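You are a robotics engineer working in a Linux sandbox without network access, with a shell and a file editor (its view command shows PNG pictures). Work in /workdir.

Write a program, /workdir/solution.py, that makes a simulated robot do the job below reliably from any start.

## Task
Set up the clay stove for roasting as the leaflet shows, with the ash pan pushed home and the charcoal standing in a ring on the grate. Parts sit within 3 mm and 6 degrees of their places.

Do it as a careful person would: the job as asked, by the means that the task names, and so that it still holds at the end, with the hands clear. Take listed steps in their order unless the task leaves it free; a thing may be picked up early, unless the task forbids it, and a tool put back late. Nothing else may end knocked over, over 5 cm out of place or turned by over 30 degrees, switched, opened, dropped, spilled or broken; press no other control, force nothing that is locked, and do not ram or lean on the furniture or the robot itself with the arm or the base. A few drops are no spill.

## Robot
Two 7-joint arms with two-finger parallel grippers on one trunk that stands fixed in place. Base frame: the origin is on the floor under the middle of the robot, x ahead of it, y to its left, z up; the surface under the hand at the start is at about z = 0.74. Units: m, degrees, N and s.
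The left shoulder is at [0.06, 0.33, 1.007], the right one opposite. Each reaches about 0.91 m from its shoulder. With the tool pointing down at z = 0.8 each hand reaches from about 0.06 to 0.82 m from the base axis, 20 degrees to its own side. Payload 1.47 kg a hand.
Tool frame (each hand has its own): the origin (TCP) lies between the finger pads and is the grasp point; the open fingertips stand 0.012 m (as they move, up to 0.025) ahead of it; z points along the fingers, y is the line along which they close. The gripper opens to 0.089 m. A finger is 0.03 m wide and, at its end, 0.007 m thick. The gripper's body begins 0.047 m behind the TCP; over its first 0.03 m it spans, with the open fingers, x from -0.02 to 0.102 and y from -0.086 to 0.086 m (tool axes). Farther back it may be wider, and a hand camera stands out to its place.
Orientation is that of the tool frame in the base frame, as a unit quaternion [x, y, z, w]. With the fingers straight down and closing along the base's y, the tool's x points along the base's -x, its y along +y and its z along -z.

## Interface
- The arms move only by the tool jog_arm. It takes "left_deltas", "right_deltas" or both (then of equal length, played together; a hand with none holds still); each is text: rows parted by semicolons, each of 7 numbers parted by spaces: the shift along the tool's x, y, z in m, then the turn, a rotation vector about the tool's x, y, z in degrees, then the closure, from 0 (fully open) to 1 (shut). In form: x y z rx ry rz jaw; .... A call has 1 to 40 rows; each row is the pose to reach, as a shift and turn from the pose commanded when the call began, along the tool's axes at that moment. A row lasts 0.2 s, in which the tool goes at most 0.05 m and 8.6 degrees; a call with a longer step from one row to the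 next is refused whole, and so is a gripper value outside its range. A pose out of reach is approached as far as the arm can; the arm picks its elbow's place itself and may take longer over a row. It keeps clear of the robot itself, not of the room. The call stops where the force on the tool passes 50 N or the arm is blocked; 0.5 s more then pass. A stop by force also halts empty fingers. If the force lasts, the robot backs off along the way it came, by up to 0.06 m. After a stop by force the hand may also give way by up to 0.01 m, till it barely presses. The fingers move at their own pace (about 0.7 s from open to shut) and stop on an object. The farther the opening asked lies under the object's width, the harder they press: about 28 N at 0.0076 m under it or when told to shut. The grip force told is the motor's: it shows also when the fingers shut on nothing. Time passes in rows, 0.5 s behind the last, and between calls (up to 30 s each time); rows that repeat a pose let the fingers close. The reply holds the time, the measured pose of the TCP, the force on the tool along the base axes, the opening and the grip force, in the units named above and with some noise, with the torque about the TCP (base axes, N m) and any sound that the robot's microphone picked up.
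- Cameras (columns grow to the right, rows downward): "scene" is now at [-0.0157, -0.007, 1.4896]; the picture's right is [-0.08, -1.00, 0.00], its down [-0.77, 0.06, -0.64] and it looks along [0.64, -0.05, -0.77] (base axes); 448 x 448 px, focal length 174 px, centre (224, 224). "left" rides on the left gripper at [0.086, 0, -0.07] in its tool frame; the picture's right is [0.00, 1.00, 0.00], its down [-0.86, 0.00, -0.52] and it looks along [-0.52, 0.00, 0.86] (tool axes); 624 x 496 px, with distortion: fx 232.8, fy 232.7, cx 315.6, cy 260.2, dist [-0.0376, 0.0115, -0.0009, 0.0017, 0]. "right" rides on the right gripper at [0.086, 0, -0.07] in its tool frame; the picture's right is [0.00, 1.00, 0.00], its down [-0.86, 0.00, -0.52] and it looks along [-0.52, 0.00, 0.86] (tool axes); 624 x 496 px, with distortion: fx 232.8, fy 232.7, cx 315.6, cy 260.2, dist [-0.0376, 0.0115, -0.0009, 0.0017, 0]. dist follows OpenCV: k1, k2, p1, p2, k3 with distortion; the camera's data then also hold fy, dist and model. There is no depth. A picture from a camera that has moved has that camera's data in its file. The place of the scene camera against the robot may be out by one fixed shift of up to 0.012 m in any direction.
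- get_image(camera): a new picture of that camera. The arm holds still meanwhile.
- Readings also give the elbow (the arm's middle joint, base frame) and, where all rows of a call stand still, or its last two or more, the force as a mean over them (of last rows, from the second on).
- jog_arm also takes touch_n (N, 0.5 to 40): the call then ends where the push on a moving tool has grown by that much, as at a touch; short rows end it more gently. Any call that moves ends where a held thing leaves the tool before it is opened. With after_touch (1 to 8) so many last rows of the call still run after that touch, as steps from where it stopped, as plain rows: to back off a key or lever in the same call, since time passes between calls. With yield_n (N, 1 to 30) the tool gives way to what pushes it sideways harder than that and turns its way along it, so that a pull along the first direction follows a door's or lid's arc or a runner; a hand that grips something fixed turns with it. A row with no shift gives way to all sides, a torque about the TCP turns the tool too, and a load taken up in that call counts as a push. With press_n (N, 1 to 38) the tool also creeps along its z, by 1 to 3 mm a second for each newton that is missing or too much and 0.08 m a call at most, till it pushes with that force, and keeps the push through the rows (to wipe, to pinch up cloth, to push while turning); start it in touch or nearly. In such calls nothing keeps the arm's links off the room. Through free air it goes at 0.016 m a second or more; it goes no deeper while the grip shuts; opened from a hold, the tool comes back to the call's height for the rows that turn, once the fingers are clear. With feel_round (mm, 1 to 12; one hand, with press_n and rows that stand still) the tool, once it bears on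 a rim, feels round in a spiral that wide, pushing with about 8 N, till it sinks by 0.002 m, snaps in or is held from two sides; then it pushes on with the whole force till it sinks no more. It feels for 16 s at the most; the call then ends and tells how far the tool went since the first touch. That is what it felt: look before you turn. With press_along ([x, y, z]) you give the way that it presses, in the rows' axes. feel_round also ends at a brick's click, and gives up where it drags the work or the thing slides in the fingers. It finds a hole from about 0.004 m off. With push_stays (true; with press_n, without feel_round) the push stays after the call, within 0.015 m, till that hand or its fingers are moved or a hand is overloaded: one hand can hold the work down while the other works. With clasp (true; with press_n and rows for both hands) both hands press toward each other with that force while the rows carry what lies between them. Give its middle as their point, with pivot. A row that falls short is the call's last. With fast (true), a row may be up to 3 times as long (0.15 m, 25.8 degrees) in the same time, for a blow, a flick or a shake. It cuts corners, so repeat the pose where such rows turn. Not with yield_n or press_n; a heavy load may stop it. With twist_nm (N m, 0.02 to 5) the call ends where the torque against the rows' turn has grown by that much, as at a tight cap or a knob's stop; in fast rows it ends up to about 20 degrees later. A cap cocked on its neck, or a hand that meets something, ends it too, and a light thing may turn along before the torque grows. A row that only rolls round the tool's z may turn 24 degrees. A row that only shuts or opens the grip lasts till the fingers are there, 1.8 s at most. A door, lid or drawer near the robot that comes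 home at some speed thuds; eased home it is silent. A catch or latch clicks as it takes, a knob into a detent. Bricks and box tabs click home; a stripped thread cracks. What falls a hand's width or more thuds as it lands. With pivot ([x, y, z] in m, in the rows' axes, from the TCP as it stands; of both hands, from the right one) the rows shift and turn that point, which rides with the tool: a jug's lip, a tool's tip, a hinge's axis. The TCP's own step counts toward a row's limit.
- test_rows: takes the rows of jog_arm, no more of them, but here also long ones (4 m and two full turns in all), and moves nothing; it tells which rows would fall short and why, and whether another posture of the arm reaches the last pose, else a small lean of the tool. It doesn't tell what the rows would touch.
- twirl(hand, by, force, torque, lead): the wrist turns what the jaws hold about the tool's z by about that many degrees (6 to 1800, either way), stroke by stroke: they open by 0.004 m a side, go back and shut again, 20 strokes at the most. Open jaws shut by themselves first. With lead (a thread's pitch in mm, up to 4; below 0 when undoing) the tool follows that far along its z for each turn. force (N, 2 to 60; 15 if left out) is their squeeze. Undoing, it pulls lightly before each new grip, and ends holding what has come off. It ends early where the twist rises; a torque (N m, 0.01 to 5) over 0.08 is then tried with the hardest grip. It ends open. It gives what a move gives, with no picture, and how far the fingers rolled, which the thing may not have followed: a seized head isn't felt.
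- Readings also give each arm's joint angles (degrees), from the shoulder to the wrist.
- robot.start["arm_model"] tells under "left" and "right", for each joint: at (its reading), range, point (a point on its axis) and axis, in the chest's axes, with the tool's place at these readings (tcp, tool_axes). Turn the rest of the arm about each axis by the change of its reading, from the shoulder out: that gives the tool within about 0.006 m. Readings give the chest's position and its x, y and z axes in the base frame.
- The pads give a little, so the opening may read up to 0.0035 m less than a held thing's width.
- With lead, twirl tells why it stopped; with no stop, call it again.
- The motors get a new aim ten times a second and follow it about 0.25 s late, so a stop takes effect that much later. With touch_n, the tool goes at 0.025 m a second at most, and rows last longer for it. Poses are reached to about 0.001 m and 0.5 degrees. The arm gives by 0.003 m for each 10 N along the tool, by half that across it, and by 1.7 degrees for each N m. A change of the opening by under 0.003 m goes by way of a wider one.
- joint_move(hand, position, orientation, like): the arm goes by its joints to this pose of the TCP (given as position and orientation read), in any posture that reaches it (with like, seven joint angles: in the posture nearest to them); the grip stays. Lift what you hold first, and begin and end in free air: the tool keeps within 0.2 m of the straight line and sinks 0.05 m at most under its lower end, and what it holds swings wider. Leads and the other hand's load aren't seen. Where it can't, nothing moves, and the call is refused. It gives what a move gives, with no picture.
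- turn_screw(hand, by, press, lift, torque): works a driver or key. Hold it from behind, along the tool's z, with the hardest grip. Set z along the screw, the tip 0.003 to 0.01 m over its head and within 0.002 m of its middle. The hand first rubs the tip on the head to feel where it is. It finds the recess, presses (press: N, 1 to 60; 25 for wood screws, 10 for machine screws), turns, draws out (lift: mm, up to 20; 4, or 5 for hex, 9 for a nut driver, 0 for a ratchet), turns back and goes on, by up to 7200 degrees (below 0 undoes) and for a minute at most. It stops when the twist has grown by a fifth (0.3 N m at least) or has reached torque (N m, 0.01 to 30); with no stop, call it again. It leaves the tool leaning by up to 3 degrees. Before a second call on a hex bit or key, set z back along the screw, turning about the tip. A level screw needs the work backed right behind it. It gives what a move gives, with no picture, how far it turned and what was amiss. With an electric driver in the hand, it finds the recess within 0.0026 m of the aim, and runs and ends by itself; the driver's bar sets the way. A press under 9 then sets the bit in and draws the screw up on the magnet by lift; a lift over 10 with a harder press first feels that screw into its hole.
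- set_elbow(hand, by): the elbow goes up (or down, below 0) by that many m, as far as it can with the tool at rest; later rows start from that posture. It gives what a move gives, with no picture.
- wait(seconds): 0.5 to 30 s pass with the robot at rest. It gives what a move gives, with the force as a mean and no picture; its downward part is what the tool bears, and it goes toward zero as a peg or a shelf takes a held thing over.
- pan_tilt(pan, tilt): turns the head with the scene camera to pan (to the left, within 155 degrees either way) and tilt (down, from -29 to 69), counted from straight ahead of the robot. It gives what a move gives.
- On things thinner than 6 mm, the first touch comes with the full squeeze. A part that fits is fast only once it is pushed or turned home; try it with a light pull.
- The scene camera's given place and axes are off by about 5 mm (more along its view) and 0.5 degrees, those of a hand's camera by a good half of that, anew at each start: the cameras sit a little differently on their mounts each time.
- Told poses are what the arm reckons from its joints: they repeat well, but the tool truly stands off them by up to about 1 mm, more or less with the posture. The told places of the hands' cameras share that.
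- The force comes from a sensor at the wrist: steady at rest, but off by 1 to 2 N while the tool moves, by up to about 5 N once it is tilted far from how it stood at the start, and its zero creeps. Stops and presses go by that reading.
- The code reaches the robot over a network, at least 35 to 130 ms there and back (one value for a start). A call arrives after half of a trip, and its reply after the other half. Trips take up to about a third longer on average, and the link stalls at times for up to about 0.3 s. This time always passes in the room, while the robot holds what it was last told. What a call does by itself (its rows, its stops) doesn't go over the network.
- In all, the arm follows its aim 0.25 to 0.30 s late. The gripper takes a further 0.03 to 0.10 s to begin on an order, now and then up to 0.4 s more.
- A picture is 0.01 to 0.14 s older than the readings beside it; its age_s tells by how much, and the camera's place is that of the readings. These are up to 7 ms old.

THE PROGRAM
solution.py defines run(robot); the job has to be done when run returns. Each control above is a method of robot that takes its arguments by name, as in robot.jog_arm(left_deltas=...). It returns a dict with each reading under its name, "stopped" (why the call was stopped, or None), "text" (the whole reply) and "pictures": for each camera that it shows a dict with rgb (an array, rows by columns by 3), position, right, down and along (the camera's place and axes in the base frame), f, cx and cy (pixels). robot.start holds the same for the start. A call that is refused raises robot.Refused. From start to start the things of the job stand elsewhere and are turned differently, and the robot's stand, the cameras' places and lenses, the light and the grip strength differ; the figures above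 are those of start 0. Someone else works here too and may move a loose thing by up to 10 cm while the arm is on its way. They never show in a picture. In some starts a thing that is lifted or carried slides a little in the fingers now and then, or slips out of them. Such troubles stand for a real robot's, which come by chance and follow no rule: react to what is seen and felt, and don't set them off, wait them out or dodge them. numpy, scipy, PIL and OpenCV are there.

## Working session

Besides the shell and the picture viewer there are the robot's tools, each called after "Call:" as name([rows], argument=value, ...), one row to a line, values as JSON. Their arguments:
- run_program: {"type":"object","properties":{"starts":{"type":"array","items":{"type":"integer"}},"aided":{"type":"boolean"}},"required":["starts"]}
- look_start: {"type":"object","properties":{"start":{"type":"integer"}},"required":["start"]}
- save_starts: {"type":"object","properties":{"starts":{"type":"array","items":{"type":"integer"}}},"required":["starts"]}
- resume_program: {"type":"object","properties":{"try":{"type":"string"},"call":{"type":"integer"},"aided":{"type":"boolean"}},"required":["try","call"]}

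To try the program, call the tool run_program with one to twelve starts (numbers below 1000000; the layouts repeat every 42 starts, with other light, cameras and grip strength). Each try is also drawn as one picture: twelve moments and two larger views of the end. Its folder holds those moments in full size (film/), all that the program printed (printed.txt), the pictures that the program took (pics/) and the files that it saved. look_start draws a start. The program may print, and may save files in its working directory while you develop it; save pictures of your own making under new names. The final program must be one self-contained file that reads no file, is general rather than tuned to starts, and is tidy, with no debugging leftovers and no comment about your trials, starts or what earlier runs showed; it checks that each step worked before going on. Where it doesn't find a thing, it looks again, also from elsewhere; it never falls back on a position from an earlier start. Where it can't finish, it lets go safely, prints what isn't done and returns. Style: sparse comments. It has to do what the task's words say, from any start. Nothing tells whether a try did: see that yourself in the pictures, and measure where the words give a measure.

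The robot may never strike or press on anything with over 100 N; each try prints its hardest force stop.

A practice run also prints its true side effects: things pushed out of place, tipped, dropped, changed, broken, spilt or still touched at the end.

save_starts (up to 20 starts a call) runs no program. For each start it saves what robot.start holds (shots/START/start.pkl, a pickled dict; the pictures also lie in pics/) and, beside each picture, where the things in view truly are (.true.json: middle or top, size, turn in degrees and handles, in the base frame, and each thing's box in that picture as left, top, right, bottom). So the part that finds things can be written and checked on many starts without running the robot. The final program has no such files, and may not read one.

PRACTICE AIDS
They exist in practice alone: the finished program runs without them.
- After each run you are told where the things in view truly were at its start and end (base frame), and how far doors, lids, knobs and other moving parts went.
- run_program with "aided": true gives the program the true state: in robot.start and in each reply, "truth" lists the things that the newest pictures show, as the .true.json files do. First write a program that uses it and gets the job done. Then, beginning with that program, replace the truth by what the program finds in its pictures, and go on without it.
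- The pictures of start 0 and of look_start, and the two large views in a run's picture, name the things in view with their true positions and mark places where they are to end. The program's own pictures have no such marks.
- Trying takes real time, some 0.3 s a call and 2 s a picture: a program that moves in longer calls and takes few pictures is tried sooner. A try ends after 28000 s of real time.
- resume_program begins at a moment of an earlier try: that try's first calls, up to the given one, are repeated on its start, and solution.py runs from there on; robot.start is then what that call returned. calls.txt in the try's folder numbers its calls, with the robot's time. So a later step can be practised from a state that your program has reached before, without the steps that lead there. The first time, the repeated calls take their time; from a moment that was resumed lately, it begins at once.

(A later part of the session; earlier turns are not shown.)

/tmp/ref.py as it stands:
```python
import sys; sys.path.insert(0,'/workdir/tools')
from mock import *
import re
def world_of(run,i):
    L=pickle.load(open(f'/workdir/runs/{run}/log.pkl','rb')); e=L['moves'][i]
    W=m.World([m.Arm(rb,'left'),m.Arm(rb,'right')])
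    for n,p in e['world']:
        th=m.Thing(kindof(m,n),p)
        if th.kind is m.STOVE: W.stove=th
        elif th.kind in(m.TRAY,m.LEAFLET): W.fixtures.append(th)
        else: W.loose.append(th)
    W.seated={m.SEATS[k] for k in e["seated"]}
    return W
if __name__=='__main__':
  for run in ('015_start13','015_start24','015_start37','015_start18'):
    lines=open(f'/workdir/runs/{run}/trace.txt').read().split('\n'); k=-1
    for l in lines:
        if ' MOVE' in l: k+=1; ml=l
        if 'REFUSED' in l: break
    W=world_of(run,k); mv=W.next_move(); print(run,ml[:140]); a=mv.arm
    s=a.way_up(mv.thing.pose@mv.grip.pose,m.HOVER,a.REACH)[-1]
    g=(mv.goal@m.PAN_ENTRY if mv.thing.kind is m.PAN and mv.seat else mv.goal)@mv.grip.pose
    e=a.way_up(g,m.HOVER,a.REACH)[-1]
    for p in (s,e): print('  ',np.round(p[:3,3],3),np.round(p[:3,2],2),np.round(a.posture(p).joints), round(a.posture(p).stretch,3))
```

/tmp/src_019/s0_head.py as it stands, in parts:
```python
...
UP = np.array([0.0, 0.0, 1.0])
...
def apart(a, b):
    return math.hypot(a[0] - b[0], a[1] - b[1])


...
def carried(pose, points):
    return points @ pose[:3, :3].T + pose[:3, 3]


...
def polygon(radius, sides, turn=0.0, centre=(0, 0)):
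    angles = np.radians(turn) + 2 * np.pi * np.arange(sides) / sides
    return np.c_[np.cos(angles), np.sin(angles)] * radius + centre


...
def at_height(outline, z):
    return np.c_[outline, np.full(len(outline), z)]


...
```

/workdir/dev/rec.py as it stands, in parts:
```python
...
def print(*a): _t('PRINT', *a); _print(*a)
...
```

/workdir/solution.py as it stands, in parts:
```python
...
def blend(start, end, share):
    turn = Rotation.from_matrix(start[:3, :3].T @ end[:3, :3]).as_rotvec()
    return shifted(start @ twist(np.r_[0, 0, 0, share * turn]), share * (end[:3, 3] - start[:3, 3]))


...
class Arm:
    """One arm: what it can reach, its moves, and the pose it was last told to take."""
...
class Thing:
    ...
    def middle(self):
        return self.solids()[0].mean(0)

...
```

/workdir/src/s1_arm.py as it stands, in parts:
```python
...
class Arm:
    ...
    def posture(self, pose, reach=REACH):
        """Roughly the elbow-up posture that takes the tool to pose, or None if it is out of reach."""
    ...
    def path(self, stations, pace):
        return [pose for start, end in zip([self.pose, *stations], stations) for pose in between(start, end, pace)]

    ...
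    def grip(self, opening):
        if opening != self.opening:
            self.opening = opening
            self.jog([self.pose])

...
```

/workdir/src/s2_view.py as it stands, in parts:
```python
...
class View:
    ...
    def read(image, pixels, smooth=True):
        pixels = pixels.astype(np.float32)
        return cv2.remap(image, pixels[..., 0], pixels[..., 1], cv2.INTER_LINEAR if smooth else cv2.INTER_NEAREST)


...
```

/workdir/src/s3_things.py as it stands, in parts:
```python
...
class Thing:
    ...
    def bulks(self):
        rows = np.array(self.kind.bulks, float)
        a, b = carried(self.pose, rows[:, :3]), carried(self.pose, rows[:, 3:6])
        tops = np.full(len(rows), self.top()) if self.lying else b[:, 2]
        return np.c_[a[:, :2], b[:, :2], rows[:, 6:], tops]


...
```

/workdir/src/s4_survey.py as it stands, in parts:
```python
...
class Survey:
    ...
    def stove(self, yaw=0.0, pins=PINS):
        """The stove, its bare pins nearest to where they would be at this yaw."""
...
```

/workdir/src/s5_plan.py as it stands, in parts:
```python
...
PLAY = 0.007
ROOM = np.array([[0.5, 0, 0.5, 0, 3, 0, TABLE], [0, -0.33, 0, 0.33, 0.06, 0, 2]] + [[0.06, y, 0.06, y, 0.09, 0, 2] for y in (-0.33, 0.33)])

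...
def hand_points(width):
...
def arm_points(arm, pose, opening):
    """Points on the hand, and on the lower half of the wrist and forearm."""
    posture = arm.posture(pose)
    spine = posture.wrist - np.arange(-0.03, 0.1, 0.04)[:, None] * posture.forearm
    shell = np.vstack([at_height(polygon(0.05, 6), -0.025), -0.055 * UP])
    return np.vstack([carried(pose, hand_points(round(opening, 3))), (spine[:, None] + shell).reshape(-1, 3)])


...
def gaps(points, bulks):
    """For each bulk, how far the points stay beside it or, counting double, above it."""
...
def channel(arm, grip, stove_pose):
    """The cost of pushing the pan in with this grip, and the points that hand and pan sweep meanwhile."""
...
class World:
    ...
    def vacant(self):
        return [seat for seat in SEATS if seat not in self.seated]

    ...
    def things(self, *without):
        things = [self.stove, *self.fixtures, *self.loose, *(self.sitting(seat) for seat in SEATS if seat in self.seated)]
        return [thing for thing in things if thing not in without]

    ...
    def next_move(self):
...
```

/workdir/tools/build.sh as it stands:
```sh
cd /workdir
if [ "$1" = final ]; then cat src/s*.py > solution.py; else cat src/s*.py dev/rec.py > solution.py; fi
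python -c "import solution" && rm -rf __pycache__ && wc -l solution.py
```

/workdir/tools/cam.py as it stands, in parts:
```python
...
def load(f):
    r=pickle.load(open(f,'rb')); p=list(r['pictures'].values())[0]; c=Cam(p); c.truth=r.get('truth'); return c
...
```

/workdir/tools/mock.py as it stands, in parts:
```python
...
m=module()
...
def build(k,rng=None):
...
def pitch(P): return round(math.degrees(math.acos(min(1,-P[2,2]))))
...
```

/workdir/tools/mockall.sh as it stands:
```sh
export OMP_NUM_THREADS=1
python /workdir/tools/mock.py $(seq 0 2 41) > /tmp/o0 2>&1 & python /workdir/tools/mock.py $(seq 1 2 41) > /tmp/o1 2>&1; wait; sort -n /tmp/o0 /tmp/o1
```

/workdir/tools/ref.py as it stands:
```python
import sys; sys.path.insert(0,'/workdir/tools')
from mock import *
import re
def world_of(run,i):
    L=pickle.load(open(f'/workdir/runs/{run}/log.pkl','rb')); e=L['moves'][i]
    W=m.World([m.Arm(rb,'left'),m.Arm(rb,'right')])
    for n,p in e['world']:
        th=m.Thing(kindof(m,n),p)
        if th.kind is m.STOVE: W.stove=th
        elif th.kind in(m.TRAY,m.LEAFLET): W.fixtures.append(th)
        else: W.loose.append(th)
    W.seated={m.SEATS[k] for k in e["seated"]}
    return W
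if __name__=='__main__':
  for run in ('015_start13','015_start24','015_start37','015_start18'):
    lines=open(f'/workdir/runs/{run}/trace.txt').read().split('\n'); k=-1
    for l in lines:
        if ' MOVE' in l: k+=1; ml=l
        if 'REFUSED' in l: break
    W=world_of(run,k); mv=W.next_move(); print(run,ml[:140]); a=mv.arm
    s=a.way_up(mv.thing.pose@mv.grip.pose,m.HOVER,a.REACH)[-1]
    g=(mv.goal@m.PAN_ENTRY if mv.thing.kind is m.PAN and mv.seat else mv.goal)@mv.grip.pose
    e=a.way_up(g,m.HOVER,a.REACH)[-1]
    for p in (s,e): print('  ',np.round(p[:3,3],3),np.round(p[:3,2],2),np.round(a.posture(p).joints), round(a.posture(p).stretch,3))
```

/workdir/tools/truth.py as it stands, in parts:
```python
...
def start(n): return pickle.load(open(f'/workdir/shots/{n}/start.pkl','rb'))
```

```bash
cd /workdir && sed -n 43,64p runs/022_start24/trace.txt | cut -c1-330; sed -n 333,350p runs/022_start24/trace.txt | cut -c1-330; ls runs/022_start24; ls tools; cat dev/rec.py
```

```text
  61.4 MOVE ash pan  left (0.8847,0.0643,0.7400,77.4) -> (0.3800,-0.3881,0.7400,0.0) seat None pitch 42 w 0.055 cost 7.4 2.1s
  64.6    #33 grip l [0.3861, 0.0029, 1.0254] w 0.071 F [-0.5, 0.3, -0.1] M [-0.03, -0.06, 0.01] j7 -22.0 
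  67.0    #34 travel l [0.8511, 0.073, 1.0253] w 0.071 F [0.0, 0.8, -0.3] M [-0.08, -0.02, -0.1] j7 8.3 
  68.0    #35 slide l [0.8567, 0.0707, 0.9745] w 0.071 F [-0.1, 0.7, -0.4] M [-0.06, -0.06, -0.09] j7 9.0 
  74.7    #36 probe l [0.8566, 0.0707, 0.8217] w 0.071 F [0.1, 0.9, -0.3] M [-0.08, -0.02, -0.11] j7 11.1 
  74.7    view 13 l take
  74.7    fit take ash pan (0.8843,0.0649,0.7400,77.3) 0.87 d [0.5, 0.5, 0.0] -0.1
  77.3    #38 probe l [0.8563, 0.0714, 0.7718] w 0.071 F [0.1, 0.7, -0.2] M [-0.09, 0.0, -0.1] j7 11.7 
  78.8    #39 grip l [0.8563, 0.0714, 0.772] w 0.0562 F [0.1, 0.5, -0.2] M [-0.08, -0.08, -0.08] j7 11.7 
  81.5    #40 slide l [0.8504, 0.0732, 1.0252] w 0.0562 F [-0.3, 0.6, -1.1] M [-0.05, 0.0, -0.08] j7 8.4 
  84.1    #41 travel l [0.3838, -0.3575, 1.0239] w 0.0562 F [-1.0, 0.0, -0.9] M [0.05, -0.1, 0.06] j7 -41.8 
  93.7    #42 probe l [0.3797, -0.359, 0.8213] w 0.0562 F [-1.2, -0.2, -0.5] M [0.09, -0.12, 0.08] j7 -53.6 
  96.2    #43 probe l [0.381, -0.3672, 0.7974] w 0.0562 F [-1.3, -0.2, -0.5] M [0.09, -0.13, 0.1] j7 -55.5 stopped in row 6 (left hand): the arm was blocked (forearm on something outside); the commanded pose is now the measured
  98.4    #44 slide l [0.3815, -0.3664, 1.0243] w 0.0562 F [-1.2, -0.4, -1.1] M [0.06, -0.12, 0.09] j7 -40.5 
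 100.3    #45 travel l [0.8506, 0.0742, 1.025] w 0.0562 F [0.1, 0.8, -1.6] M [-0.07, 0.0, -0.11] j7 8.1 
 109.0    #46 probe l [0.8564, 0.0716, 0.8216] w 0.0562 F [-0.2, 0.8, -1.4] M [-0.08, -0.01, -0.1] j7 10.6 
 111.8    #47 probe l [0.8556, 0.0712, 0.7766] w 0.0562 F [0.4, 0.7, -0.8] M [-0.08, 0.0, -0.11] j7 11.2 TOUCH
 113.0    #48 probe l [0.8566, 0.0706, 0.7749] w 0.0562 F [0.1, 1.0, 0.5] M [-0.11, -0.15, -0.11] j7 11.5 TOUCH
 114.0    #49 grip l [0.8556, 0.0716, 0.7738] w 0.0624 F [-0.2, 0.7, -0.2] M [-0.07, -0.03, -0.09] j7 11.2 
 116.7    #50 slide l [0.8504, 0.0727, 1.0246] w 0.0624 F [-0.2, 0.8, -0.3] M [-0.07, -0.03, -0.09] j7 8.2 
 116.7 PRINT Looking again, as the left arm stopped short.
 117.8    #51 grip l [0.8503, 0.0728, 1.0242] w 0.0889 F [0.0, 0.8, -0.3] M [-0.1, -0.02, -0.11] j7 8.2 
 621.0 MOVE ash pan  left (0.8894,0.0603,0.7400,76.5) -> (0.3800,0.3618,0.7400,0.0) seat None pitch 42 w 0.055 cost 18.3 1.9s
 641.7    #303 grip l [0.2797, 0.4939, 1.08] w 0.071 F [0.1, 0.7, -0.4] M [-0.1, 0.01, 0.0] j7 53.4 
 644.2    #304 travel l [0.8495, 0.0705, 1.0248] w 0.071 F [0.1, 1.2, -0.5] M [-0.13, -0.04, -0.15] j7 7.5 
 645.3    #305 slide l [0.8555, 0.0691, 0.9746] w 0.071 F [0.1, 0.9, -1.0] M [-0.12, -0.08, -0.11] j7 8.1 
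 652.0    #306 probe l [0.8616, 0.0671, 0.8219] w 0.071 F [0.3, 1.0, -0.5] M [-0.11, -0.02, -0.12] j7 9.8 
 652.0    view 106 l take
 652.0    fit take ash pan (0.8888,0.0604,0.7400,76.5) 0.89 d [-0.0, 0.6, 0.0] 0.0
 654.6    #308 probe l [0.8604, 0.0669, 0.7721] w 0.071 F [0.1, 1.0, -0.5] M [-0.11, -0.04, -0.12] j7 10.3 
 656.1    #309 grip l [0.8606, 0.067, 0.7711] w 0.0562 F [-0.1, 0.9, -0.4] M [-0.1, -0.07, -0.1] j7 10.3 
 658.7    #310 slide l [0.8487, 0.0711, 1.0243] w 0.0562 F [0.0, 1.3, -2.2] M [-0.15, -0.05, -0.14] j7 7.5 
 662.2    #311 travel l [0.3798, 0.3906, 1.0252] w 0.0562 F [-1.0, 0.0, -0.8] M [0.05, -0.09, 0.08] j7 -128.1 
 670.9    #312 probe l [0.3799, 0.3905, 0.8217] w 0.0562 F [-1.1, 0.1, -0.9] M [0.02, -0.12, 0.09] j7 -150.5 
 673.4    #313 probe l [0.3803, 0.3901, 0.7812] w 0.0562 F [-1.2, -0.1, -0.6] M [0.06, -0.12, 0.09] j7 -156.1 TOUCH
 674.7    #314 probe l [0.3803, 0.3908, 0.7756] w 0.0562 F [-1.4, 0.4, 0.6] M [0.01, -0.12, 0.1] j7 -157.4 TOUCH
 675.6    #315 grip l [0.3804, 0.3907, 0.7756] w 0.0624 F [-1.2, 0.1, 0.4] M [0.01, -0.13, 0.1] j7 -157.1 
 678.2    #316 slide l [0.3798, 0.3905, 1.0252] w 0.0624 F [-1.1, -0.1, 0.2] M [0.0, -0.11, 0.08] j7 -128.0 
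 678.2 MOVE ash pan  right (0.3800,0.3618,0.7400,0.0) -> (0.4038,-0.0827,0.7540,-2.2) seat 0 pitch 28 w 0.018 cost 1.9 1.1s
 683.6    #317 travel l [0.2796, 0.4939, 1.0803] w 0.0624 F [0.1, 0.4, -0.5] M [-0.07, 0.01, -0.01] j7 53.3 
calls.txt
film
film.png
log.pkl
pics
printed.txt
solution.py
trace.txt
build.sh
cam.py
data.py
flip.py
mock.py
mockall.sh
ref.py
show.py
showl.py
showp.py
slips.py
stats.py
surveys.py
tr.sh
truth.py


# ---- development recorder
import sys, pickle, time, traceback
_L = dict(views=[], fits=[], moves=[]); _T = []; _S = dict(t=0.0, truth=None)
def _who(n=2):
    f = sys._getframe(n)
    while f.f_code.co_name.startswith(('<', '_')) or f.f_code.co_name in ('refit', 'overlook', 'arrive', 'jog', 'follow', 'by_joints'): f = f.f_back
    return f.f_code.co_name
def _t(*a): _T.append(f"{_S['t']:6.1f} " + ' '.join(str(x) for x in a))
def _p(P): return f"({P[0,3]:.4f},{P[1,3]:.4f},{P[2,3]:.4f},{yaw_of(P):.1f})"
class _Robot:
    def __init__(s, r): s.r = r; s.start = r.start; s.Refused = r.Refused; s.n = 0
    def __getattr__(s, k):
        def f(**kw):
            s.n += 1
            try: r = getattr(s.r, k)(**kw)
            except s.Refused as e:
                _t('   REFUSED', k, str(e)[:200]); raise
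            _S['t'] = r.get('time_s', _S['t'])
            if k == 'get_image': _S['truth'] = r.get('truth'); _S['pic'] = r['pictures'][kw['camera']]
            else:
                h = kw.get('hand') or ('left' if 'left_deltas' in kw else 'right')
                heard = [l for l in r['text'].split('\n') if 'heard' in l]
                _t(f'   #{s.n}', _who(), h[0], np.round(r[h + '_position'], 4).tolist(), 'w', r[h + '_width'], 'F', r[h + '_wrist_force'], 'M', r[h + '_moment'], 'j7', r[h + '_joint angles'][6],
                   ('TOUCH' if "row's line" in r['stopped'] else r['stopped'][:120]) if r['stopped'] else '', *heard)
            return r
        return f
_look = Arm.look
def _look2(self, picture=None):
    v = _look(self, picture); p = dict(picture or _S['pic']); p['rgb'] = cv2.imencode('.png', p['rgb'])[1]
    v.index = len(_L['views']); _L['views'].append(dict(pic=p, hand=self.name, tool=v.tool, width=v.width, tag=_who(), truth=_S['truth']))
    _t('   view', v.index, self.name[0], _who()); return v
Arm.look = _look2
_refit, _fit = refit, fit
def refit(thing, views, *a, **k):
    r = _refit(thing, views, *a, **k); w = _who()
    if w not in ('settle', 'likeness'):
        _L['fits'].append(dict(who=w, kind=thing.kind.name, before=thing.pose, after=r[0].pose, share=r[1], views=[v.index for v in views]))
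        d = inverse(thing.pose) @ r[0].pose
        _t('   fit', w, thing.kind.name, _p(r[0].pose), f'{r[1]:.2f}', 'd', np.round(d[:3, 3] * 1000, 1).tolist(), f'{yaw_of(d):.1f}')
    return r
def fit(views, *a, **k):
    r = _fit(views, *a, **k); w = sys._getframe(1).f_code.co_name
    if w in ('calibrate',):
        _t('   fit', w, np.round(r[0][:3] * 1000, 1).tolist(), np.round(np.degrees(r[0][3:]), 1).tolist(), f'{r[1]:.2f}')
    if w == 'in_hand': _S.setdefault('shares', []).append(round(r[1], 2))
    return r
_in_hand = Job.in_hand
def _in_hand2(self, move, held, view):
    _S['shares'] = []; r = _in_hand(self, move, held, view); d = r @ inverse(held); x = np.r_[d[:3, 3], Rotation.from_matrix(d[:3, :3]).as_rotvec()]
    _t('   fit in_hand', np.round(x[:3] * 1000, 1).tolist(), np.round(np.degrees(x[3:]), 1).tolist(), _S['shares'])
    _L['fits'].append(dict(who='in_hand', kind=move.thing.kind.name, before=held, values=x, share=max(_S['shares']), views=[view.index])); return r
Job.in_hand = _in_hand2
_next = World.next_move
def _next2(self):
    t = time.process_time(); snap = [(th.kind.name, th.pose) for th in [self.stove, *self.fixtures, *self.loose]]; mv = _next(self)
    _L['moves'].append(dict(world=snap, seated=[SEATS.index(x) for x in self.seated]))
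    if mv: _t('MOVE', mv.thing.kind.name, 'LYING' * mv.thing.lying, mv.arm.name, _p(mv.thing.pose), '->', _p(mv.goal), 'seat', SEATS.index(mv.seat) if mv.seat else None, 'pitch', round(180 - tilt_of(mv.thing.pose @ mv.grip.pose)), 'w', mv.grip.width, f'cost {mv.cost:.1f} {time.process_time() - t:.1f}s')
    else: _t('NO MOVE')
    return mv
World.next_move = _next2
_parts = Job.find_parts
def _parts2(self, survey, least):
    r = _parts(self, survey, least); _t('SURVEY', r, *[th.kind.name[:4] + 'L' * th.lying + 'I' * (tilt_of(th.pose) > 130) + f'({th.place[0]:.3f},{th.place[1]:.3f},{th.yaw:.0f})' for th in [self.world.stove, *self.world.fixtures, *self.world.loose]]); return r
Job.find_parts = _parts2
_print, _run, _init = print, run, Job.__init__
def print(*a): _t('PRINT', *a); _print(*a)
def _init2(self, robot): _init(self, robot); _S['job'] = self
Job.__init__ = _init2
def run(robot):
    _S['truth'] = robot.start.get('truth')
    try: _run(_Robot(robot))
    except Exception:
        _t(traceback.format_exc()); _print(traceback.format_exc()[-600:])
    finally:
        _L['mounts'] = {a.name: a.mount for a in _S['job'].arms}
        open('trace.txt', 'w').write('\n'.join(_T) + '\n'); pickle.dump(_L, open('log.pkl', 'wb'))
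```

```bash
cd /workdir && sed -n 41,45p runs/022_start24/calls.txt | cut -c1-600; ls runs/022_start24/film; cat > /tmp/d24.py <<'E'
import sys; sys.path.insert(0,'/workdir/tools')
from ref import *
W=world_of('022_start24',1); mv=W.next_move(); a=mv.arm
print(W.stove.place)
p=mv.goal@mv.grip.pose; P=a.posture(p); print(np.round(p,3),P)
for d in np.arange(0,.36,.05): q=P.wrist-d*P.forearm; print(np.round(q,3), round(m.apart(q,W.stove.place),3))
E
python /tmp/d24.py; python - <<'E'
import pickle,numpy as np
st=pickle.load(open('/workdir/shots/0/start.pkl','rb'))
for k,v in st['arm_model']['left'].items(): print(k,v)
E
```

```text
41 84.1 s joint_move
42 93.7 s jog_arm
43 96.2 s jog_arm
44 98.4 s jog_arm
45 100.3 s joint_move
00_0s.png
01_50s.png
02_94s.png
03_154s.png
04_223s.png
05_312s.png
06_406s.png
07_567s.png
08_798s.png
09_987s.png
10_1157s.png
11_1308s.png
[ 0.40838382 -0.03320982  0.74      ]
[[-0.    -1.    -0.     0.38 ]
 [-0.743  0.    -0.669 -0.359]
 [ 0.669  0.    -0.743  0.771]
 [ 0.     0.     0.     1.   ]] Posture(joints=array([ 60.8275163 ,  55.74657366,   0.        ,  84.08860079,
         0.        ,   5.35754321, -42.08462738]), wrist=array([ 0.32906271, -0.15207441,  0.91697493]), forearm=array([ 0.06257952, -0.71770405, -0.69353061]), stretch=0.5592839956699093)
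[ 0.329 -0.152  0.917] 0.143
[ 0.326 -0.116  0.952] 0.117
[ 0.323 -0.08   0.986] 0.098
[ 0.32  -0.044  1.021] 0.089
[ 0.317 -0.009  1.056] 0.095
[0.313 0.027 1.09 ] 0.113
[0.31  0.063 1.125] 0.138
[0.307 0.099 1.16 ] 0.167
at [47.8, -23.49, -12.55, 116.77, -4.99, 86.25, -143.38]
range [[-175.0, 175.0], [-116.0, 118.0], [-175.0, 175.0], [-3.0, 181.0], [-175.0, 175.0], [-95.0, 178.0], [-175.0, 175.0]]
point [[0.06, 0.33, 0.0], [0.06, 0.33, 0.0], [-0.0184, 0.4165, 0.2687], [0.0216, 0.3894, 0.2891], [0.3041, 0.188, 0.3437], [0.3041, 0.188, 0.3437], [0.3651, 0.1427, 0.2467]]
axis [[0.0, 0.0, -1.0], [0.7408, 0.6717, 0.0], [0.2677, -0.2953, -0.9171], [0.5893, 0.8033, -0.0866], [-0.8012, 0.5948, 0.0657], [0.5961, 0.8029, 0.0003], [0.0001, -0.0004, 1.0]]
slides [False, False, False, False, False, False, False]
tcp [0.365, 0.1428, 0.0969]
tool_axes [[-1.0, -0.0005, 0.0001], [-0.0005, 1.0, 0.0004], [-0.0001, 0.0004, -1.0]]
```

View /workdir/runs/022_start24/film.png

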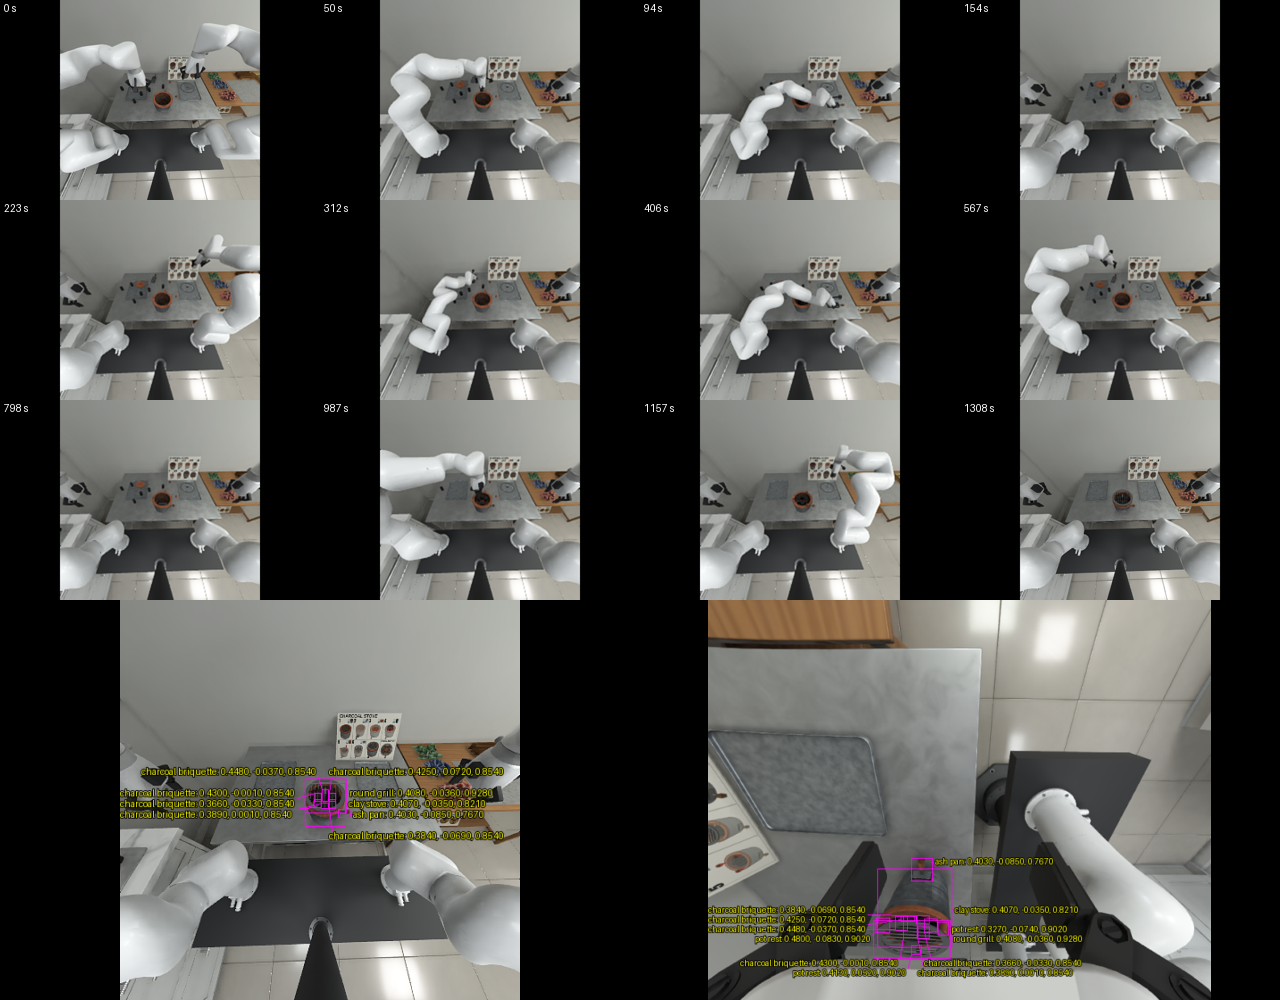

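```bash
cd /workdir && python - <<'E'
p='src/s5_plan.py'; s=open(p).read()
s=s.replace("""    spine = posture.wrist - np.arange(-0.03, 0.1, 0.04)[:, None] * posture.forearm
    shell = np.vstack([at_height(polygon(0.05, 6), -0.025), -0.055 * UP])
    return np.vstack([carried(pose, hand_points(round(opening, 3))), (spine[:, None] + shell).reshape(-1, 3)])
""","""    spine = posture.wrist - np.arange(0, 0.2, 0.04)[:, None] * posture.forearm
    return np.vstack([carried(pose, hand_points(round(opening, 3))), (spine[:, None] + FOREARM_SHELL).reshape(-1, 3)])
""")
s=s.replace("ROOM = np.array","FOREARM_SHELL = np.vstack([at_height(polygon(0.08, 12), -0.03), at_height(polygon(0.05, 8), -0.068), -0.08 * UP])\nROOM = np.array",1)
open(p,'w').write(s)
E
bash tools/build.sh; cp /tmp/mock_after.txt /tmp/mock_before.txt; bash tools/mockall.sh > /tmp/mock_after.txt; diff <(sed 's/ [0-9]*s / /' /tmp/mock_before.txt) <(sed 's/ [0-9]*s / /' /tmp/mock_after.txt); python /tmp/d24.py | head -8
```

```text
1852 solution.py
1c1
< 0 0cm 0d ~br15 Pl28 Gl15 Bl30 Br Br15 Bl ~bl Br ~bl Br Rr Rr Rr15 Lr
---
> 0 10cm -67d ~br15 Sl Pl28 Gl Br Bl Bl30 Bl Bl Bl Rr Rr Rr15 Lr
3c3
< 2 9cm 19d Sl ~pl30 Pr28 Gl Bl Bl Bl Bl Bl Bl Rr15 Rr15 Rr15 Lr
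---
> 2 14cm 0d ~rl Sl ~pl30 Pr28 Gl Bl Bl Bl Bl Bl Bl Rl Rr15 Rr15 Lr
5c5
< 4 0cm 0d ~rr Pl28 Gl15 Br Br Br ~bl42 Br ~bl Br ~bl Br Rr Rr15 ~rr Rr15 Lr
---
> 4 0cm 58d Sr Pr28 Gl15 Br Br Br ~bl42 Br ~bl Br ~bl Br Rr Rr15 ~rr Rr15 Lr
7c7
< 6 11cm 0d ~rr15 Sl ~pl30 Pr28 Gl Bl15 Bl Bl Br Bl ~bl15 Bl Rr Rr Rr Lr
---
> 6 11cm 0d ~rr15 Sl ~pl30 Pr28 Gl Bl15 Bl Bl Br Bl ~bl30 Bl Rr Rr Rr Lr
9c9
< 8 0cm 0d Pl28 Gl15 Bl Bl15 Bl Bl Bl Bl Rr15 Rr Rr15 Lr
---
> 8 7cm 58d Sl ~pl28 Pr28 Gl15 Bl Bl Bl15 Bl Bl Bl Rr Rr15 Rr Lr
13c13
< 12 0cm 0d ~br ~pl Pl28 Gl15 Br Br Br Br ~bl Br ~bl Br Rr Rr Rr15 Lr
---
> 12 1cm -67d Sr ~pl Pl28 Gl15 Br Br Br Bl Br ~bl Br Rr Rr Rr15 Lr
15,17c15,17
< 14 0cm 0d ~pl Pl28 Gl Bl Bl Bl15 Bl Bl ~br30 Br Rr15 Rr Rr15 Lr
< 15 10cm -77d ~bl ~bl Sl Pr28 Gl Bl15 Bl Bl Bl Bl ~bl15 Bl Rl Rl Rl15 Ll30
< 16 7cm 10d ~bl ~rl Sl ~pl Pl28 Gl Bl Bl Bl Bl Bl ~bl15 Bl Rl Rl Rl15 Lr15
---
> 14 2cm 29d Sl ~pl Pr28 Gl Br15 Bl Bl Br Bl Bl Rr15 Rr Rr15 Lr
> 15 10cm -77d ~bl ~bl Sl Pr28 Gl Bl15 Bl Bl Bl ~bl15 Bl ~bl15 Bl Rl Rl Rl15 Ll30
> 16 7cm 10d ~bl ~rl Sl ~pl Pl28 Gl Bl Bl Bl Bl Bl ~bl30 Bl Rl Rl Rl15 Lr15
20,22c20,22
< 19 12cm 0d ~rr ~bl15 Sr ~pl Pr28 Gl15 Bl15 Bl Bl Bl Bl Bl Rr Rr Rr Lr
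< 20 9cm -67d Sl ~pl Pr28 Gl Bl15 Bl Bl Bl Bl ~bl15 Bl Rr15 Rr15 Rr15 Lr15
< 21 5cm 10d ~bl Sl ~pl Pl28 Gl Bl30 Bl Bl Bl Bl Bl Rr Rr15 Rr15 Lr15
---
> 19 12cm 0d ~bl15 ~rr Sr ~pl Pr28 Gl15 Bl15 Bl Bl Bl Bl Bl Rr Rr Rr Lr
> 20 9cm -67d Sl ~pl Pr28 Gl Bl15 Bl Bl Bl Bl ~bl30 Bl Rr15 Rr15 Rr15 Lr15
> 21 10cm -67d ~br Sl ~pl Pl28 Gl Br Bl Bl Bl Bl ~bl30 Bl Rr Rr Rr15 Lr
24c24
< 23 0cm 0d ~pl Pr28 Gl Bl15 Bl Bl Bl Bl Bl Rr Rl Rl15 Lr15
---
> 23 0cm 77d Sl ~pl Pr28 Gl Bl15 Bl Bl Bl Bl Bl Rr15 Rl Rr15 Lr15
27,31c27,31
< 26 0cm 77d Sr ~pl42 Pr28 Gl Br Bl Bl Bl Bl ~br30 Br Rr Rr Rr Lr
< 27 6cm 67d ~rl Sl ~pl Pr28 Gl Br30 Bl Bl Bl Bl Bl Rr Rr Rr15 Lr
< 28 4cm 10d Sl ~pl15 Pl28 Gl15 Bl15 Bl Bl Bl Bl Bl Rr Rr15 Rl15 Lr15
< 29 4cm 0d Sl ~pl Pl28 Gl Bl15 Br Bl30 Bl Bl Bl Rr15 Rr15 Rr30 Lr15
< 30 6cm 67d ~rr Sl ~pl Pr28 Gl Bl15 Bl Bl30 Bl Bl Bl Rr Rr Rr15 Lr
---
> 26 0cm 77d Sr ~pl42 Pr28 Gl Br Bl Bl Bl Bl ~br30 Br Rr Rr Rr15 Lr
> 27 6cm 67d ~rl Sl ~pl Pr28 Gl Bl Bl Bl15 Bl Bl ~br30 Br Rr Rr Rr15 Lr
> 28 4cm 67d Sl ~pl Pr28 Gl15 Bl15 Bl Bl Bl Bl Bl Rr Rr15 Rl Lr15
> 29 4cm 0d Sl ~pl Pl28 Gl Bl15 Br Bl30 Br Bl Bl Rr15 Rr15 Rr30 Lr15
> 30 8cm 67d ~rr Sl ~pl Pr28 Gl Bl15 Bl Bl30 Bl Bl Bl Rr Rr Rr15 Lr
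33c33
< 32 9cm 96d Sr ~pl Pr28 Gl Br15 Bl15 Bl Bl Bl ~bl42 Br Rl Rr Rr Lr
---
> 32 9cm 96d Sr ~pl Pr28 Gl Br15 Bl15 Bl Bl Bl ~bl52 Br Rl Rr Rr Lr
36c36
< 35 0cm 0d ~rr15 ~pl15 Pr28 Gl Bl Bl Bl Bl Bl ~bl15 Bl Rr Rr Rr15 Lr
---
> 35 0cm 0d ~rr15 ~pl15 Pr28 Gl Bl15 Bl Bl Bl Bl ~bl15 Bl Rr Rr Rr15 Lr
38c38
< 37 14cm 77d ~br ~bl Sr Pr38 Gl15 Bl Br Bl Bl Bl Bl Rr Rr Rr15 Lr
---
> 37 14cm 77d ~bl ~br Sr ~pl15 Pr28 Gl15 Bl Br Bl Bl Bl Bl Rr Rr Rr15 Lr
40c40
< 39 9cm 29d ~pl Sl Pl28 Gl Bl15 Bl Bl Bl Bl Bl Rl Rl Rr30 Lr30
---
> 39 9cm 29d ~pl Sl Pl28 Gl Bl15 Bl Bl Bl Bl ~bl15 Bl Rl Rl Rr30 Lr30
42c42
< 41 14cm -96d ~br30 ~br Sl ~pl30 Pl28 Gl Bl Br Bl Br Bl Bl Rr Rr Rr15 Lr
---
> 41 14cm 77d ~bl15 ~bl ~rl Sr ~pl30 Pr28 Gl Bl Bl Bl Bl Bl Bl Rr Rr Rl15 Lr
[ 0.40838382 -0.03320982  0.74      ]
[[-0.    -1.    -0.     0.38 ]
 [-0.743  0.    -0.669  0.391]
 [ 0.669  0.    -0.743  0.771]
 [ 0.     0.     0.     1.   ]] Posture(joints=array([ -37.43667528,   15.54621807,    0.        ,  143.86649963,
          0.        ,   45.45049777, -122.39213049]), wrist=array([0.31582549, 0.52575296, 0.98195946]), forearm=array([ 0.60175819, -0.18570054, -0.7767898 ]), stretch=0.32315954021787685)
[0.316 0.526 0.982] 0.567
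[0.286 0.535 1.021] 0.581
```

```bash
cd /workdir && cat > /tmp/fa.py <<'E'
import sys; sys.path.insert(0,'/workdir/tools')
from mock import *
import glob,re
arms={'left':m.Arm(rb,'left'),'right':m.Arm(rb,'right')}
def dist(a,pose,st):
    P=a.posture(pose)
    if P is None: return None
    sp=P.wrist-np.arange(0,.3,.01)[:,None]*P.forearm
    r=np.maximum(0,np.hypot(*(sp[:,:2]-st[:2]).T)-.0995); d=np.hypot(r,np.maximum(0,sp[:,2]-.89)); k=d.argmin()
    return round(d[k],3),k,round(r[k],3),round(sp[k,2]-.89,3),round(P.joints[5])
out=[]
for k in range(42):
    W=build(k)
    for i in range(40):
        if not W.vacant(): break
        mv=W.next_move()
        if mv is None: break
        if mv.thing.kind is not m.STOVE:
            ps=[mv.thing.pose,mv.goal]+([mv.goal@m.PAN_ENTRY] if mv.seat and mv.thing.kind is m.PAN else [])
            for j,p in enumerate(ps):
                d=dist(mv.arm,p@mv.grip.pose,W.stove.place)
                if d and d[0]<.115: print(k,mv.thing.kind.name,bool(mv.seat),j,mv.arm.name,pitch(p@mv.grip.pose),*d,flush=True)
        else: W.stove=m.Thing(m.STOVE,m.blend(W.stove.pose,mv.goal,.96)); continue
        W.loose.remove(min(W.loose,key=lambda t:m.apart(t.middle(),mv.thing.middle())))
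        if mv.seat: W.seated.add(mv.seat)
        else: W.loose.append(m.Thing(mv.thing.kind,mv.goal))
E
cat tools/data.py; cp src/s5_plan.py /tmp/s5_wide.py; cp runs/022_start24/solution.py solution.py; python /tmp/fa.py
```

```text
import pickle, glob, numpy as np, cv2, os
from scipy.spatial.transform import Rotation
def module(*extra):
    import types, sys
    m=types.ModuleType('sol'); sys.modules['sol']=m
    for f in sorted(glob.glob('/workdir/src/s*.py')): exec(compile(open(f).read(),f,'exec'),m.__dict__)
    return m
def views(m,path,mounts=None):
    D=pickle.load(open(path,'rb')); out=[]
    for e in D['log']:
        p=dict(e['pic']); p['rgb']=cv2.imdecode(p['rgb'],1); h=e['hand']; r=e['read']
        tool=m.frame(r[h+'_position'],Rotation.from_quat(r[h+'_orientation']).as_matrix())
        v=m.View(p,tool,r[h+'_width'],np.eye(4) if mounts is None else mounts[h]); v.hand=h; v.tag=e['tag']; v.truth=e['truth']; v.reading=r
        out.append(v)
    return out
def alltruth(V):
    T={}
    for v in V:
        for t in v.truth or []:
            if 'foot_top_z' not in t: continue
            if not any(k[0]==t['name'] and np.linalg.norm(np.array(k[1])-t['centre'])<0.004 for k in T): T[(t['name'],tuple(t['centre']))]=t
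    return list(T.values())
def draw(m,v,items,scale=2,crop=None,gamma=0.7):
    im=cv2.resize((255*(v.rgb/255.)**gamma).astype(np.uint8),None,fx=scale,fy=scale,interpolation=cv2.INTER_CUBIC)
    for edges,pose,col in items:
        pts,px,n,c=m.spread(v,edges,pose,2.0)
        for p in px:
            q=(p+.5)*scale-.5
            if abs(q).max()<5000: cv2.circle(im,(int(q[0]*8),int(q[1]*8)),6,col,-1,cv2.LINE_AA,3)
    if crop is not None:
        x,y,r=crop; x=int(x*scale); y=int(y*scale); r=int(r*scale)
        im=cv2.getRectSubPix(im,(2*r,2*r),(x,y))
    return im[::-1,::-1]
def save(f,ims,cols=3):
    ims=[np.ascontiguousarray(i) for i in ims]
    while len(ims)%cols: ims.append(np.zeros_like(ims[0]))
    cv2.imwrite('/workdir/v/'+f,np.vstack([np.hstack(ims[i:i+cols]) for i in range(0,len(ims),cols)])[:,:,::-1])

def calibrated(m,path):
    V=views(m,path)
    N=np.mean([m.inverse(v.tool)@v.told for v in V],0); N=m.frame(N[:3,3],Rotation.from_matrix(N[:3,:3]).as_matrix())
    for v in V: v.tool=v.told@m.inverse(N)
    for h in('left','right'):
        mount,sh=m.calibrate([v for v in V if v.hand==h and v.width>.08 and v.tag in('start','V1','V3','V4','park')][:5])
        for v in V:
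            if v.hand==h: v.remount(mount)
    return V
def oldviews(m,pattern,hand=None):
    """single-picture pickles of the early experiments; width is guessed"""
    out=[]
    for f in sorted(glob.glob(pattern)):
        r=pickle.load(open(f,'rb')); h,p=list(r['pictures'].items())[0]
        if h=='scene': continue
        v=m.View(p,np.eye(4),0.0887,np.eye(4)); N=m.frame((0.0862,0,-0.069),np.array([[0,1,0],[-.8557,0,-.5175],[-.5175,0,.8557]]).T)
        v.tool=v.told@m.inverse(N); v.hand=h; v.tag=os.path.basename(f)[5:-4]; v.truth=r.get('truth'); out.append(v)
    return out
def tpose(m,t): return m.upright([*t['centre'][:2],t['foot_top_z'][0]],t['yaw'])
def ortho(m,v,T,z,w,h,res):
    gx,gy=np.meshgrid((np.arange(w)-w/2+.5)*res,-(np.arange(h)-h/2+.5)*res)
    return v.read(v.rgb,v.project(m.carried(T,np.dstack([gx,gy,np.full_like(gx,z)]))))
def quick(m,k,tags=('start','V1','V2','V3','S0','V4','park')):
    f=f'/workdir/runs/010_start{k}/log.pkl'
    V=views(m,f,pickle.load(open('/workdir/dev/mounts.pkl','rb'))[f]); T=alltruth(V)
    return [v for v in V if v.tag in tags],T
STARTS=(44,46,47,50,55,57,60,66,68,75,80,83)

def logged(m,run):
    """views of a recorded run with the mounts that it found"""
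    path=glob.glob(f'/workdir/runs/{run}*/log.pkl')[0] if not os.path.exists(run) else run
    L=pickle.load(open(path,'rb')); V=[]
    for i,e in enumerate(L['views']):
        p=dict(e['pic']); p['rgb']=cv2.imdecode(p['rgb'],1)
        v=m.View(p,e['tool'],e['width'],L['mounts'][e['hand']]); v.hand=e['hand']; v.tag=e['tag']; v.truth=e['truth']; v.index=i; V.append(v)
    return L,V
def kindof(m,name): return {k.name:k for k in (m.STOVE,m.PAN,m.GRATE,m.BRIQUETTE,m.REST,m.GRILL,m.TRAY,m.LEAFLET)}[name]
0 briquette True 0 left 30 0.098 0 0.021 0.095 26
2 ash pan False 0 left 30 0.101 0 0.069 0.074 39
2 ash pan True 0 right 28 0.104 0 0.047 0.093 47
7 ash pan True 0 right 38 0.084 0 0.064 0.054 30
8 ash pan False 0 left 28 0.106 2 0.053 0.092 51
8 ash pan False 1 left 28 0.094 0 0.0 0.094 45
10 pot rest False 1 left 15 0.107 0 0.0 0.107 40
13 ash pan False 0 left 30 0.113 0 0.078 0.081 35
13 briquette False 1 left 30 0.093 0 0.01 0.092 21
18 briquette False 0 right 30 0.092 0 0.0 0.092 32
19 ash pan True 0 right 28 0.099 0 0.029 0.095 38
21 briquette False 0 left 30 0.1 0 0.042 0.091 23
27 briquette False 0 right 30 0.094 0 0.0 0.094 31
30 briquette True 0 left 30 0.094 0 0.022 0.092 30
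31 ash pan True 0 right 28 0.089 0 0.032 0.083 25
32 briquette False 0 left 52 0.114 0 0.107 0.039 25
35 ash pan False 0 left 15 0.102 0 0.0 0.102 32
40 briquette False 0 right 30 0.103 0 0.046 0.093 27
41 ash pan False 0 left 30 0.095 0 0.072 0.063 22
41 ash pan False 1 left 30 0.107 0 0.014 0.106 51
```

```bash
cd /workdir && sed -i 's/^out=\[\]/m.FOREARM_SHELL=np.vstack([m.at_height(m.polygon(0.05, 6), -0.025), -0.055 * m.UP])/' /tmp/fa.py && python /tmp/fa.py | awk '$7<0.1'; cat > /tmp/d0.py <<'E'
import sys; sys.path.insert(0,'/workdir/tools')
from mock import *
for k in (0,8,23):
  W=build(k); print(k,W.stove.place,W.stove.yaw)
  for a in W.arms:
    for g in m.PUSHING:
        c,p=m.channel(a,g,W.stove.pose)
        if p is None: continue
        print(a.name,c,[(t.kind.name,round(m.gaps(p,t.bulks()).min(),3)) for t in W.things(W.stove) if m.gaps(p,t.bulks()).min()<.02],np.round(m.gaps(p,m.ROOM),3))
E
python /tmp/d0.py
```

```text
4 briquette False 0 right 42 0.049 0 0.0 0.049 15
13 briquette False 1 left 30 0.093 0 0.01 0.092 21
18 briquette False 0 right 30 0.092 0 0.0 0.092 32
27 briquette True 0 right 30 0.094 0 0.0 0.094 31
30 briquette True 0 left 30 0.092 0 0.013 0.092 30
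32 briquette False 0 right 42 0.057 0 0.0 0.057 27
0 [ 0.625 -0.083  0.74 ] -90.0
left 1.346754011981836 [('briquette', np.float64(-0.014))] [ 0.034 -0.02   0.166  0.068]
left 1.5460291191701843 [('briquette', np.float64(-0.014))] [ 0.034 -0.055  0.15   0.136]
8 [0.547 0.044 0.74 ] -58.00000000000001
left 1.6844281261414054 [] [ 0.034 -0.04   0.096  0.085]
left 1.9051839758242692 [] [ 0.034 -0.058  0.065  0.058]
23 [0.619 0.1   0.74 ] -93.0
right 1.4751035151336118 [('briquette', np.float64(0.006))] [ 0.034 -0.025  0.088  0.134]
right 1.675981031475915 [('briquette', np.float64(0.005))] [ 0.034 -0.059  0.055  0.115]
```

```bash
cd /workdir && python - <<'E'
p='src/s5_plan.py'; s=open(p).read()
s=s.replace("np.arange(0, 0.2, 0.04)[:, None] * posture.forearm","np.arange(0, 0.1, 0.04)[:, None] * posture.forearm")
s=s.replace("[0, -0.33, 0, 0.33, 0.06, 0, 2]] + [[0.06, y, 0.06, y, 0.09, 0, 2]","[0, -0.33, 0, 0.33, 0.035, 0, 2]] + [[0.06, y, 0.06, y, 0.07, 0, 2]")
open(p,'w').write(s)
E
bash tools/build.sh; bash tools/mockall.sh > /tmp/mock_after.txt; diff <(sed 's/ [0-9]*s / /' /tmp/mock_before.txt) <(sed 's/ [0-9]*s / /' /tmp/mock_after.txt); python /tmp/d24.py | head -3
```

```text
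1852 solution.py
3,4c3,4
< 2 9cm 19d Sl ~pl30 Pr28 Gl Bl Bl Bl Bl Bl Bl Rr15 Rr15 Rr15 Lr
< 3 12cm -67d ~br ~bl15 Sl ~pl15 Pr28 Gl Bl Bl Br Bl Bl Bl Rr Rr Rr Lr
---
> 2 14cm 0d ~rl Sl ~pl30 Pr28 Gl Bl Bl Bl Bl Bl Bl Rl Rr15 Rr15 Lr
> 3 12cm -67d ~br ~br Sl ~pl15 Pr28 Gl Bl Br Bl Br Bl Bl Rr Rr Rr Lr
9,10c9,10
< 8 0cm 0d Pl28 Gl15 Bl Bl15 Bl Bl Bl Bl Rr15 Rr Rr15 Lr
< 9 15cm 58d ~bl ~br Sl ~pl Pl28 Gl Bl Br Bl Bl Bl ~bl15 Bl Rr15 Rr Rr15 Lr
---
> 8 0cm 0d ~pl28 Pl28 Gl15 Bl Bl15 Bl Bl Bl Bl Rr15 Rr Rr15 Lr
> 9 15cm 58d ~bl ~bl Sl ~pl Pl28 Gl Bl Bl Bl Bl Bl Br Rr15 Rr Rr15 Lr
20c20
< 19 12cm 0d ~rr ~bl15 Sr ~pl Pr28 Gl15 Bl15 Bl Bl Bl Bl Bl Rr Rr Rr Lr
---
> 19 12cm 0d ~bl15 ~rr Sr ~pl Pr28 Gl15 Bl15 Bl Bl Bl Bl Bl Rr Rr Rr Lr
28c28
< 27 6cm 67d ~rl Sl ~pl Pr28 Gl Br30 Bl Bl Bl Bl Bl Rr Rr Rr15 Lr
---
> 27 6cm 67d ~rl Sl ~pl Pr28 Gl Bl Bl Bl15 Bl Bl ~br30 Br Rr Rr Rr15 Lr
31c31
< 30 6cm 67d ~rr Sl ~pl Pr28 Gl Bl15 Bl Bl30 Bl Bl Bl Rr Rr Rr15 Lr
---
> 30 8cm 67d ~rr Sl ~pl Pr28 Gl Bl15 Bl Bl30 Bl Bl Bl Rr Rr Rr15 Lr
33c33
< 32 9cm 96d Sr ~pl Pr28 Gl Br15 Bl15 Bl Bl Bl ~bl42 Br Rl Rr Rr Lr
---
> 32 9cm 96d Sr ~pl Pr28 Gl Br15 Bl15 Bl Bl Bl ~bl52 Br Rl Rr Rr Lr
38c38
< 37 14cm 77d ~br ~bl Sr Pr38 Gl15 Bl Br Bl Bl Bl Bl Rr Rr Rr15 Lr
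---
> 37 14cm 77d ~br ~bl Sr ~pl15 Pr28 Gl15 Bl Br Bl Bl Bl Bl Rr Rr Rr15 Lr
42c42
< 41 14cm -96d ~br30 ~br Sl ~pl30 Pl28 Gl Bl Br Bl Br Bl Bl Rr Rr Rr15 Lr
---
> 41 21cm -77d ~br30 ~bl Sl ~pl30 Pl28 Gl Bl Bl Bl Br Bl Bl Rl Rr15 Rr15 Lr
[ 0.40838382 -0.03320982  0.74      ]
[[-0.    -1.    -0.     0.38 ]
 [-0.743  0.    -0.669  0.391]
```

```bash
cd /workdir && sed -i 's/^m.FOREARM_SHELL=.*//' /tmp/fa.py && python /tmp/fa.py | awk '$7<0.1'; grep -n -B14 -A3 "PRINT Looking" runs/022_start59/trace.txt | cut -c1-200
```

```text
13 briquette False 1 left 30 0.093 0 0.01 0.092 21
18 briquette False 0 right 30 0.092 0 0.0 0.092 32
21 briquette True 0 left 30 0.092 0 0.014 0.091 23
27 briquette False 0 right 30 0.094 0 0.0 0.094 31
30 briquette True 0 left 30 0.094 0 0.022 0.092 30
83- 117.6    #67 travel l [0.4672, -0.0505, 1.0257] w 0.0889 F [0.3, 0.0, -0.4] M [0.0, 0.03, -0.02] j7 -26.8 
84- 117.6    view 18 l drag
85- 117.6 MOVE ash pan  right (0.7418,0.1920,0.7450,-89.9) -> (0.5229,-0.1325,0.7540,32.3) seat 0 pitch 28 w 0.018 cost 2.8 1.7s
86- 122.1    #69 travel l [0.2798, 0.4941, 1.0801] w 0.0889 F [0.0, 0.0, -0.1] M [0.02, -0.01, 0.0] j7 53.4 
87- 125.4    #70 travel r [0.4969, -0.0433, 1.0253] w 0.0889 F [0.2, -0.1, 0.2] M [0.04, 0.02, -0.01] j7 129.9 
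88- 125.4    view 19 r carry
89- 125.4    fit see_stove stove (0.4980,-0.0929,0.7400,32.3) 1.00 d [0.1, -2.2, 0.0] 0.0
90- 127.6    #72 grip r [0.4968, -0.0433, 1.0252] w 0.0339 F [0.1, -0.2, 0.3] M [0.06, 0.0, 0.0] j7 129.9 
91- 133.5    #73 travel r [0.6217, 0.1602, 1.0247] w 0.0339 F [-0.1, -0.4, 0.1] M [0.06, -0.02, 0.02] j7 -131.0 
92- 134.5    #74 slide r [0.6355, 0.1719, 0.9766] w 0.0339 F [0.2, -0.1, 0.1] M [0.02, 0.01, 0.0] j7 -129.6 
93- 141.2    #75 probe r [0.6575, 0.192, 0.8286] w 0.0339 F [0.2, -0.1, 0.2] M [0.04, 0.04, 0.02] j7 -125.5 
94- 141.2    view 20 r take
95- 141.2    fit take ash pan (0.7395,0.1913,0.7450,-90.1) 0.85 d [0.7, -2.2, 0.0] -0.2
96- 143.8    #77 probe r [0.6562, 0.1921, 0.7994] w 0.0339 F [0.1, -0.9, 1.1] M [0.05, 0.0, 0.02] j7 -123.8 TOUCH
97: 143.8 PRINT Looking again, as the fingers met something over the ash pan.
98- 146.2    #78 slide r [0.6193, 0.1602, 1.0252] w 0.0339 F [-0.3, -0.6, 0.9] M [0.08, 0.02, 0.03] j7 -129.2 
99- 150.6    #79 travel r [0.2794, -0.4942, 1.0804] w 0.0339 F [0.1, -0.2, 0.6] M [0.03, 0.01, 0.0] j7 53.8 
100- 152.6    #80 travel l [0.3708, 0.1782, 1.0549] w 0.0889 F [0.0, 0.1, -0.3] M [-0.02, -0.02, -0.01] j7 -5.7 
```

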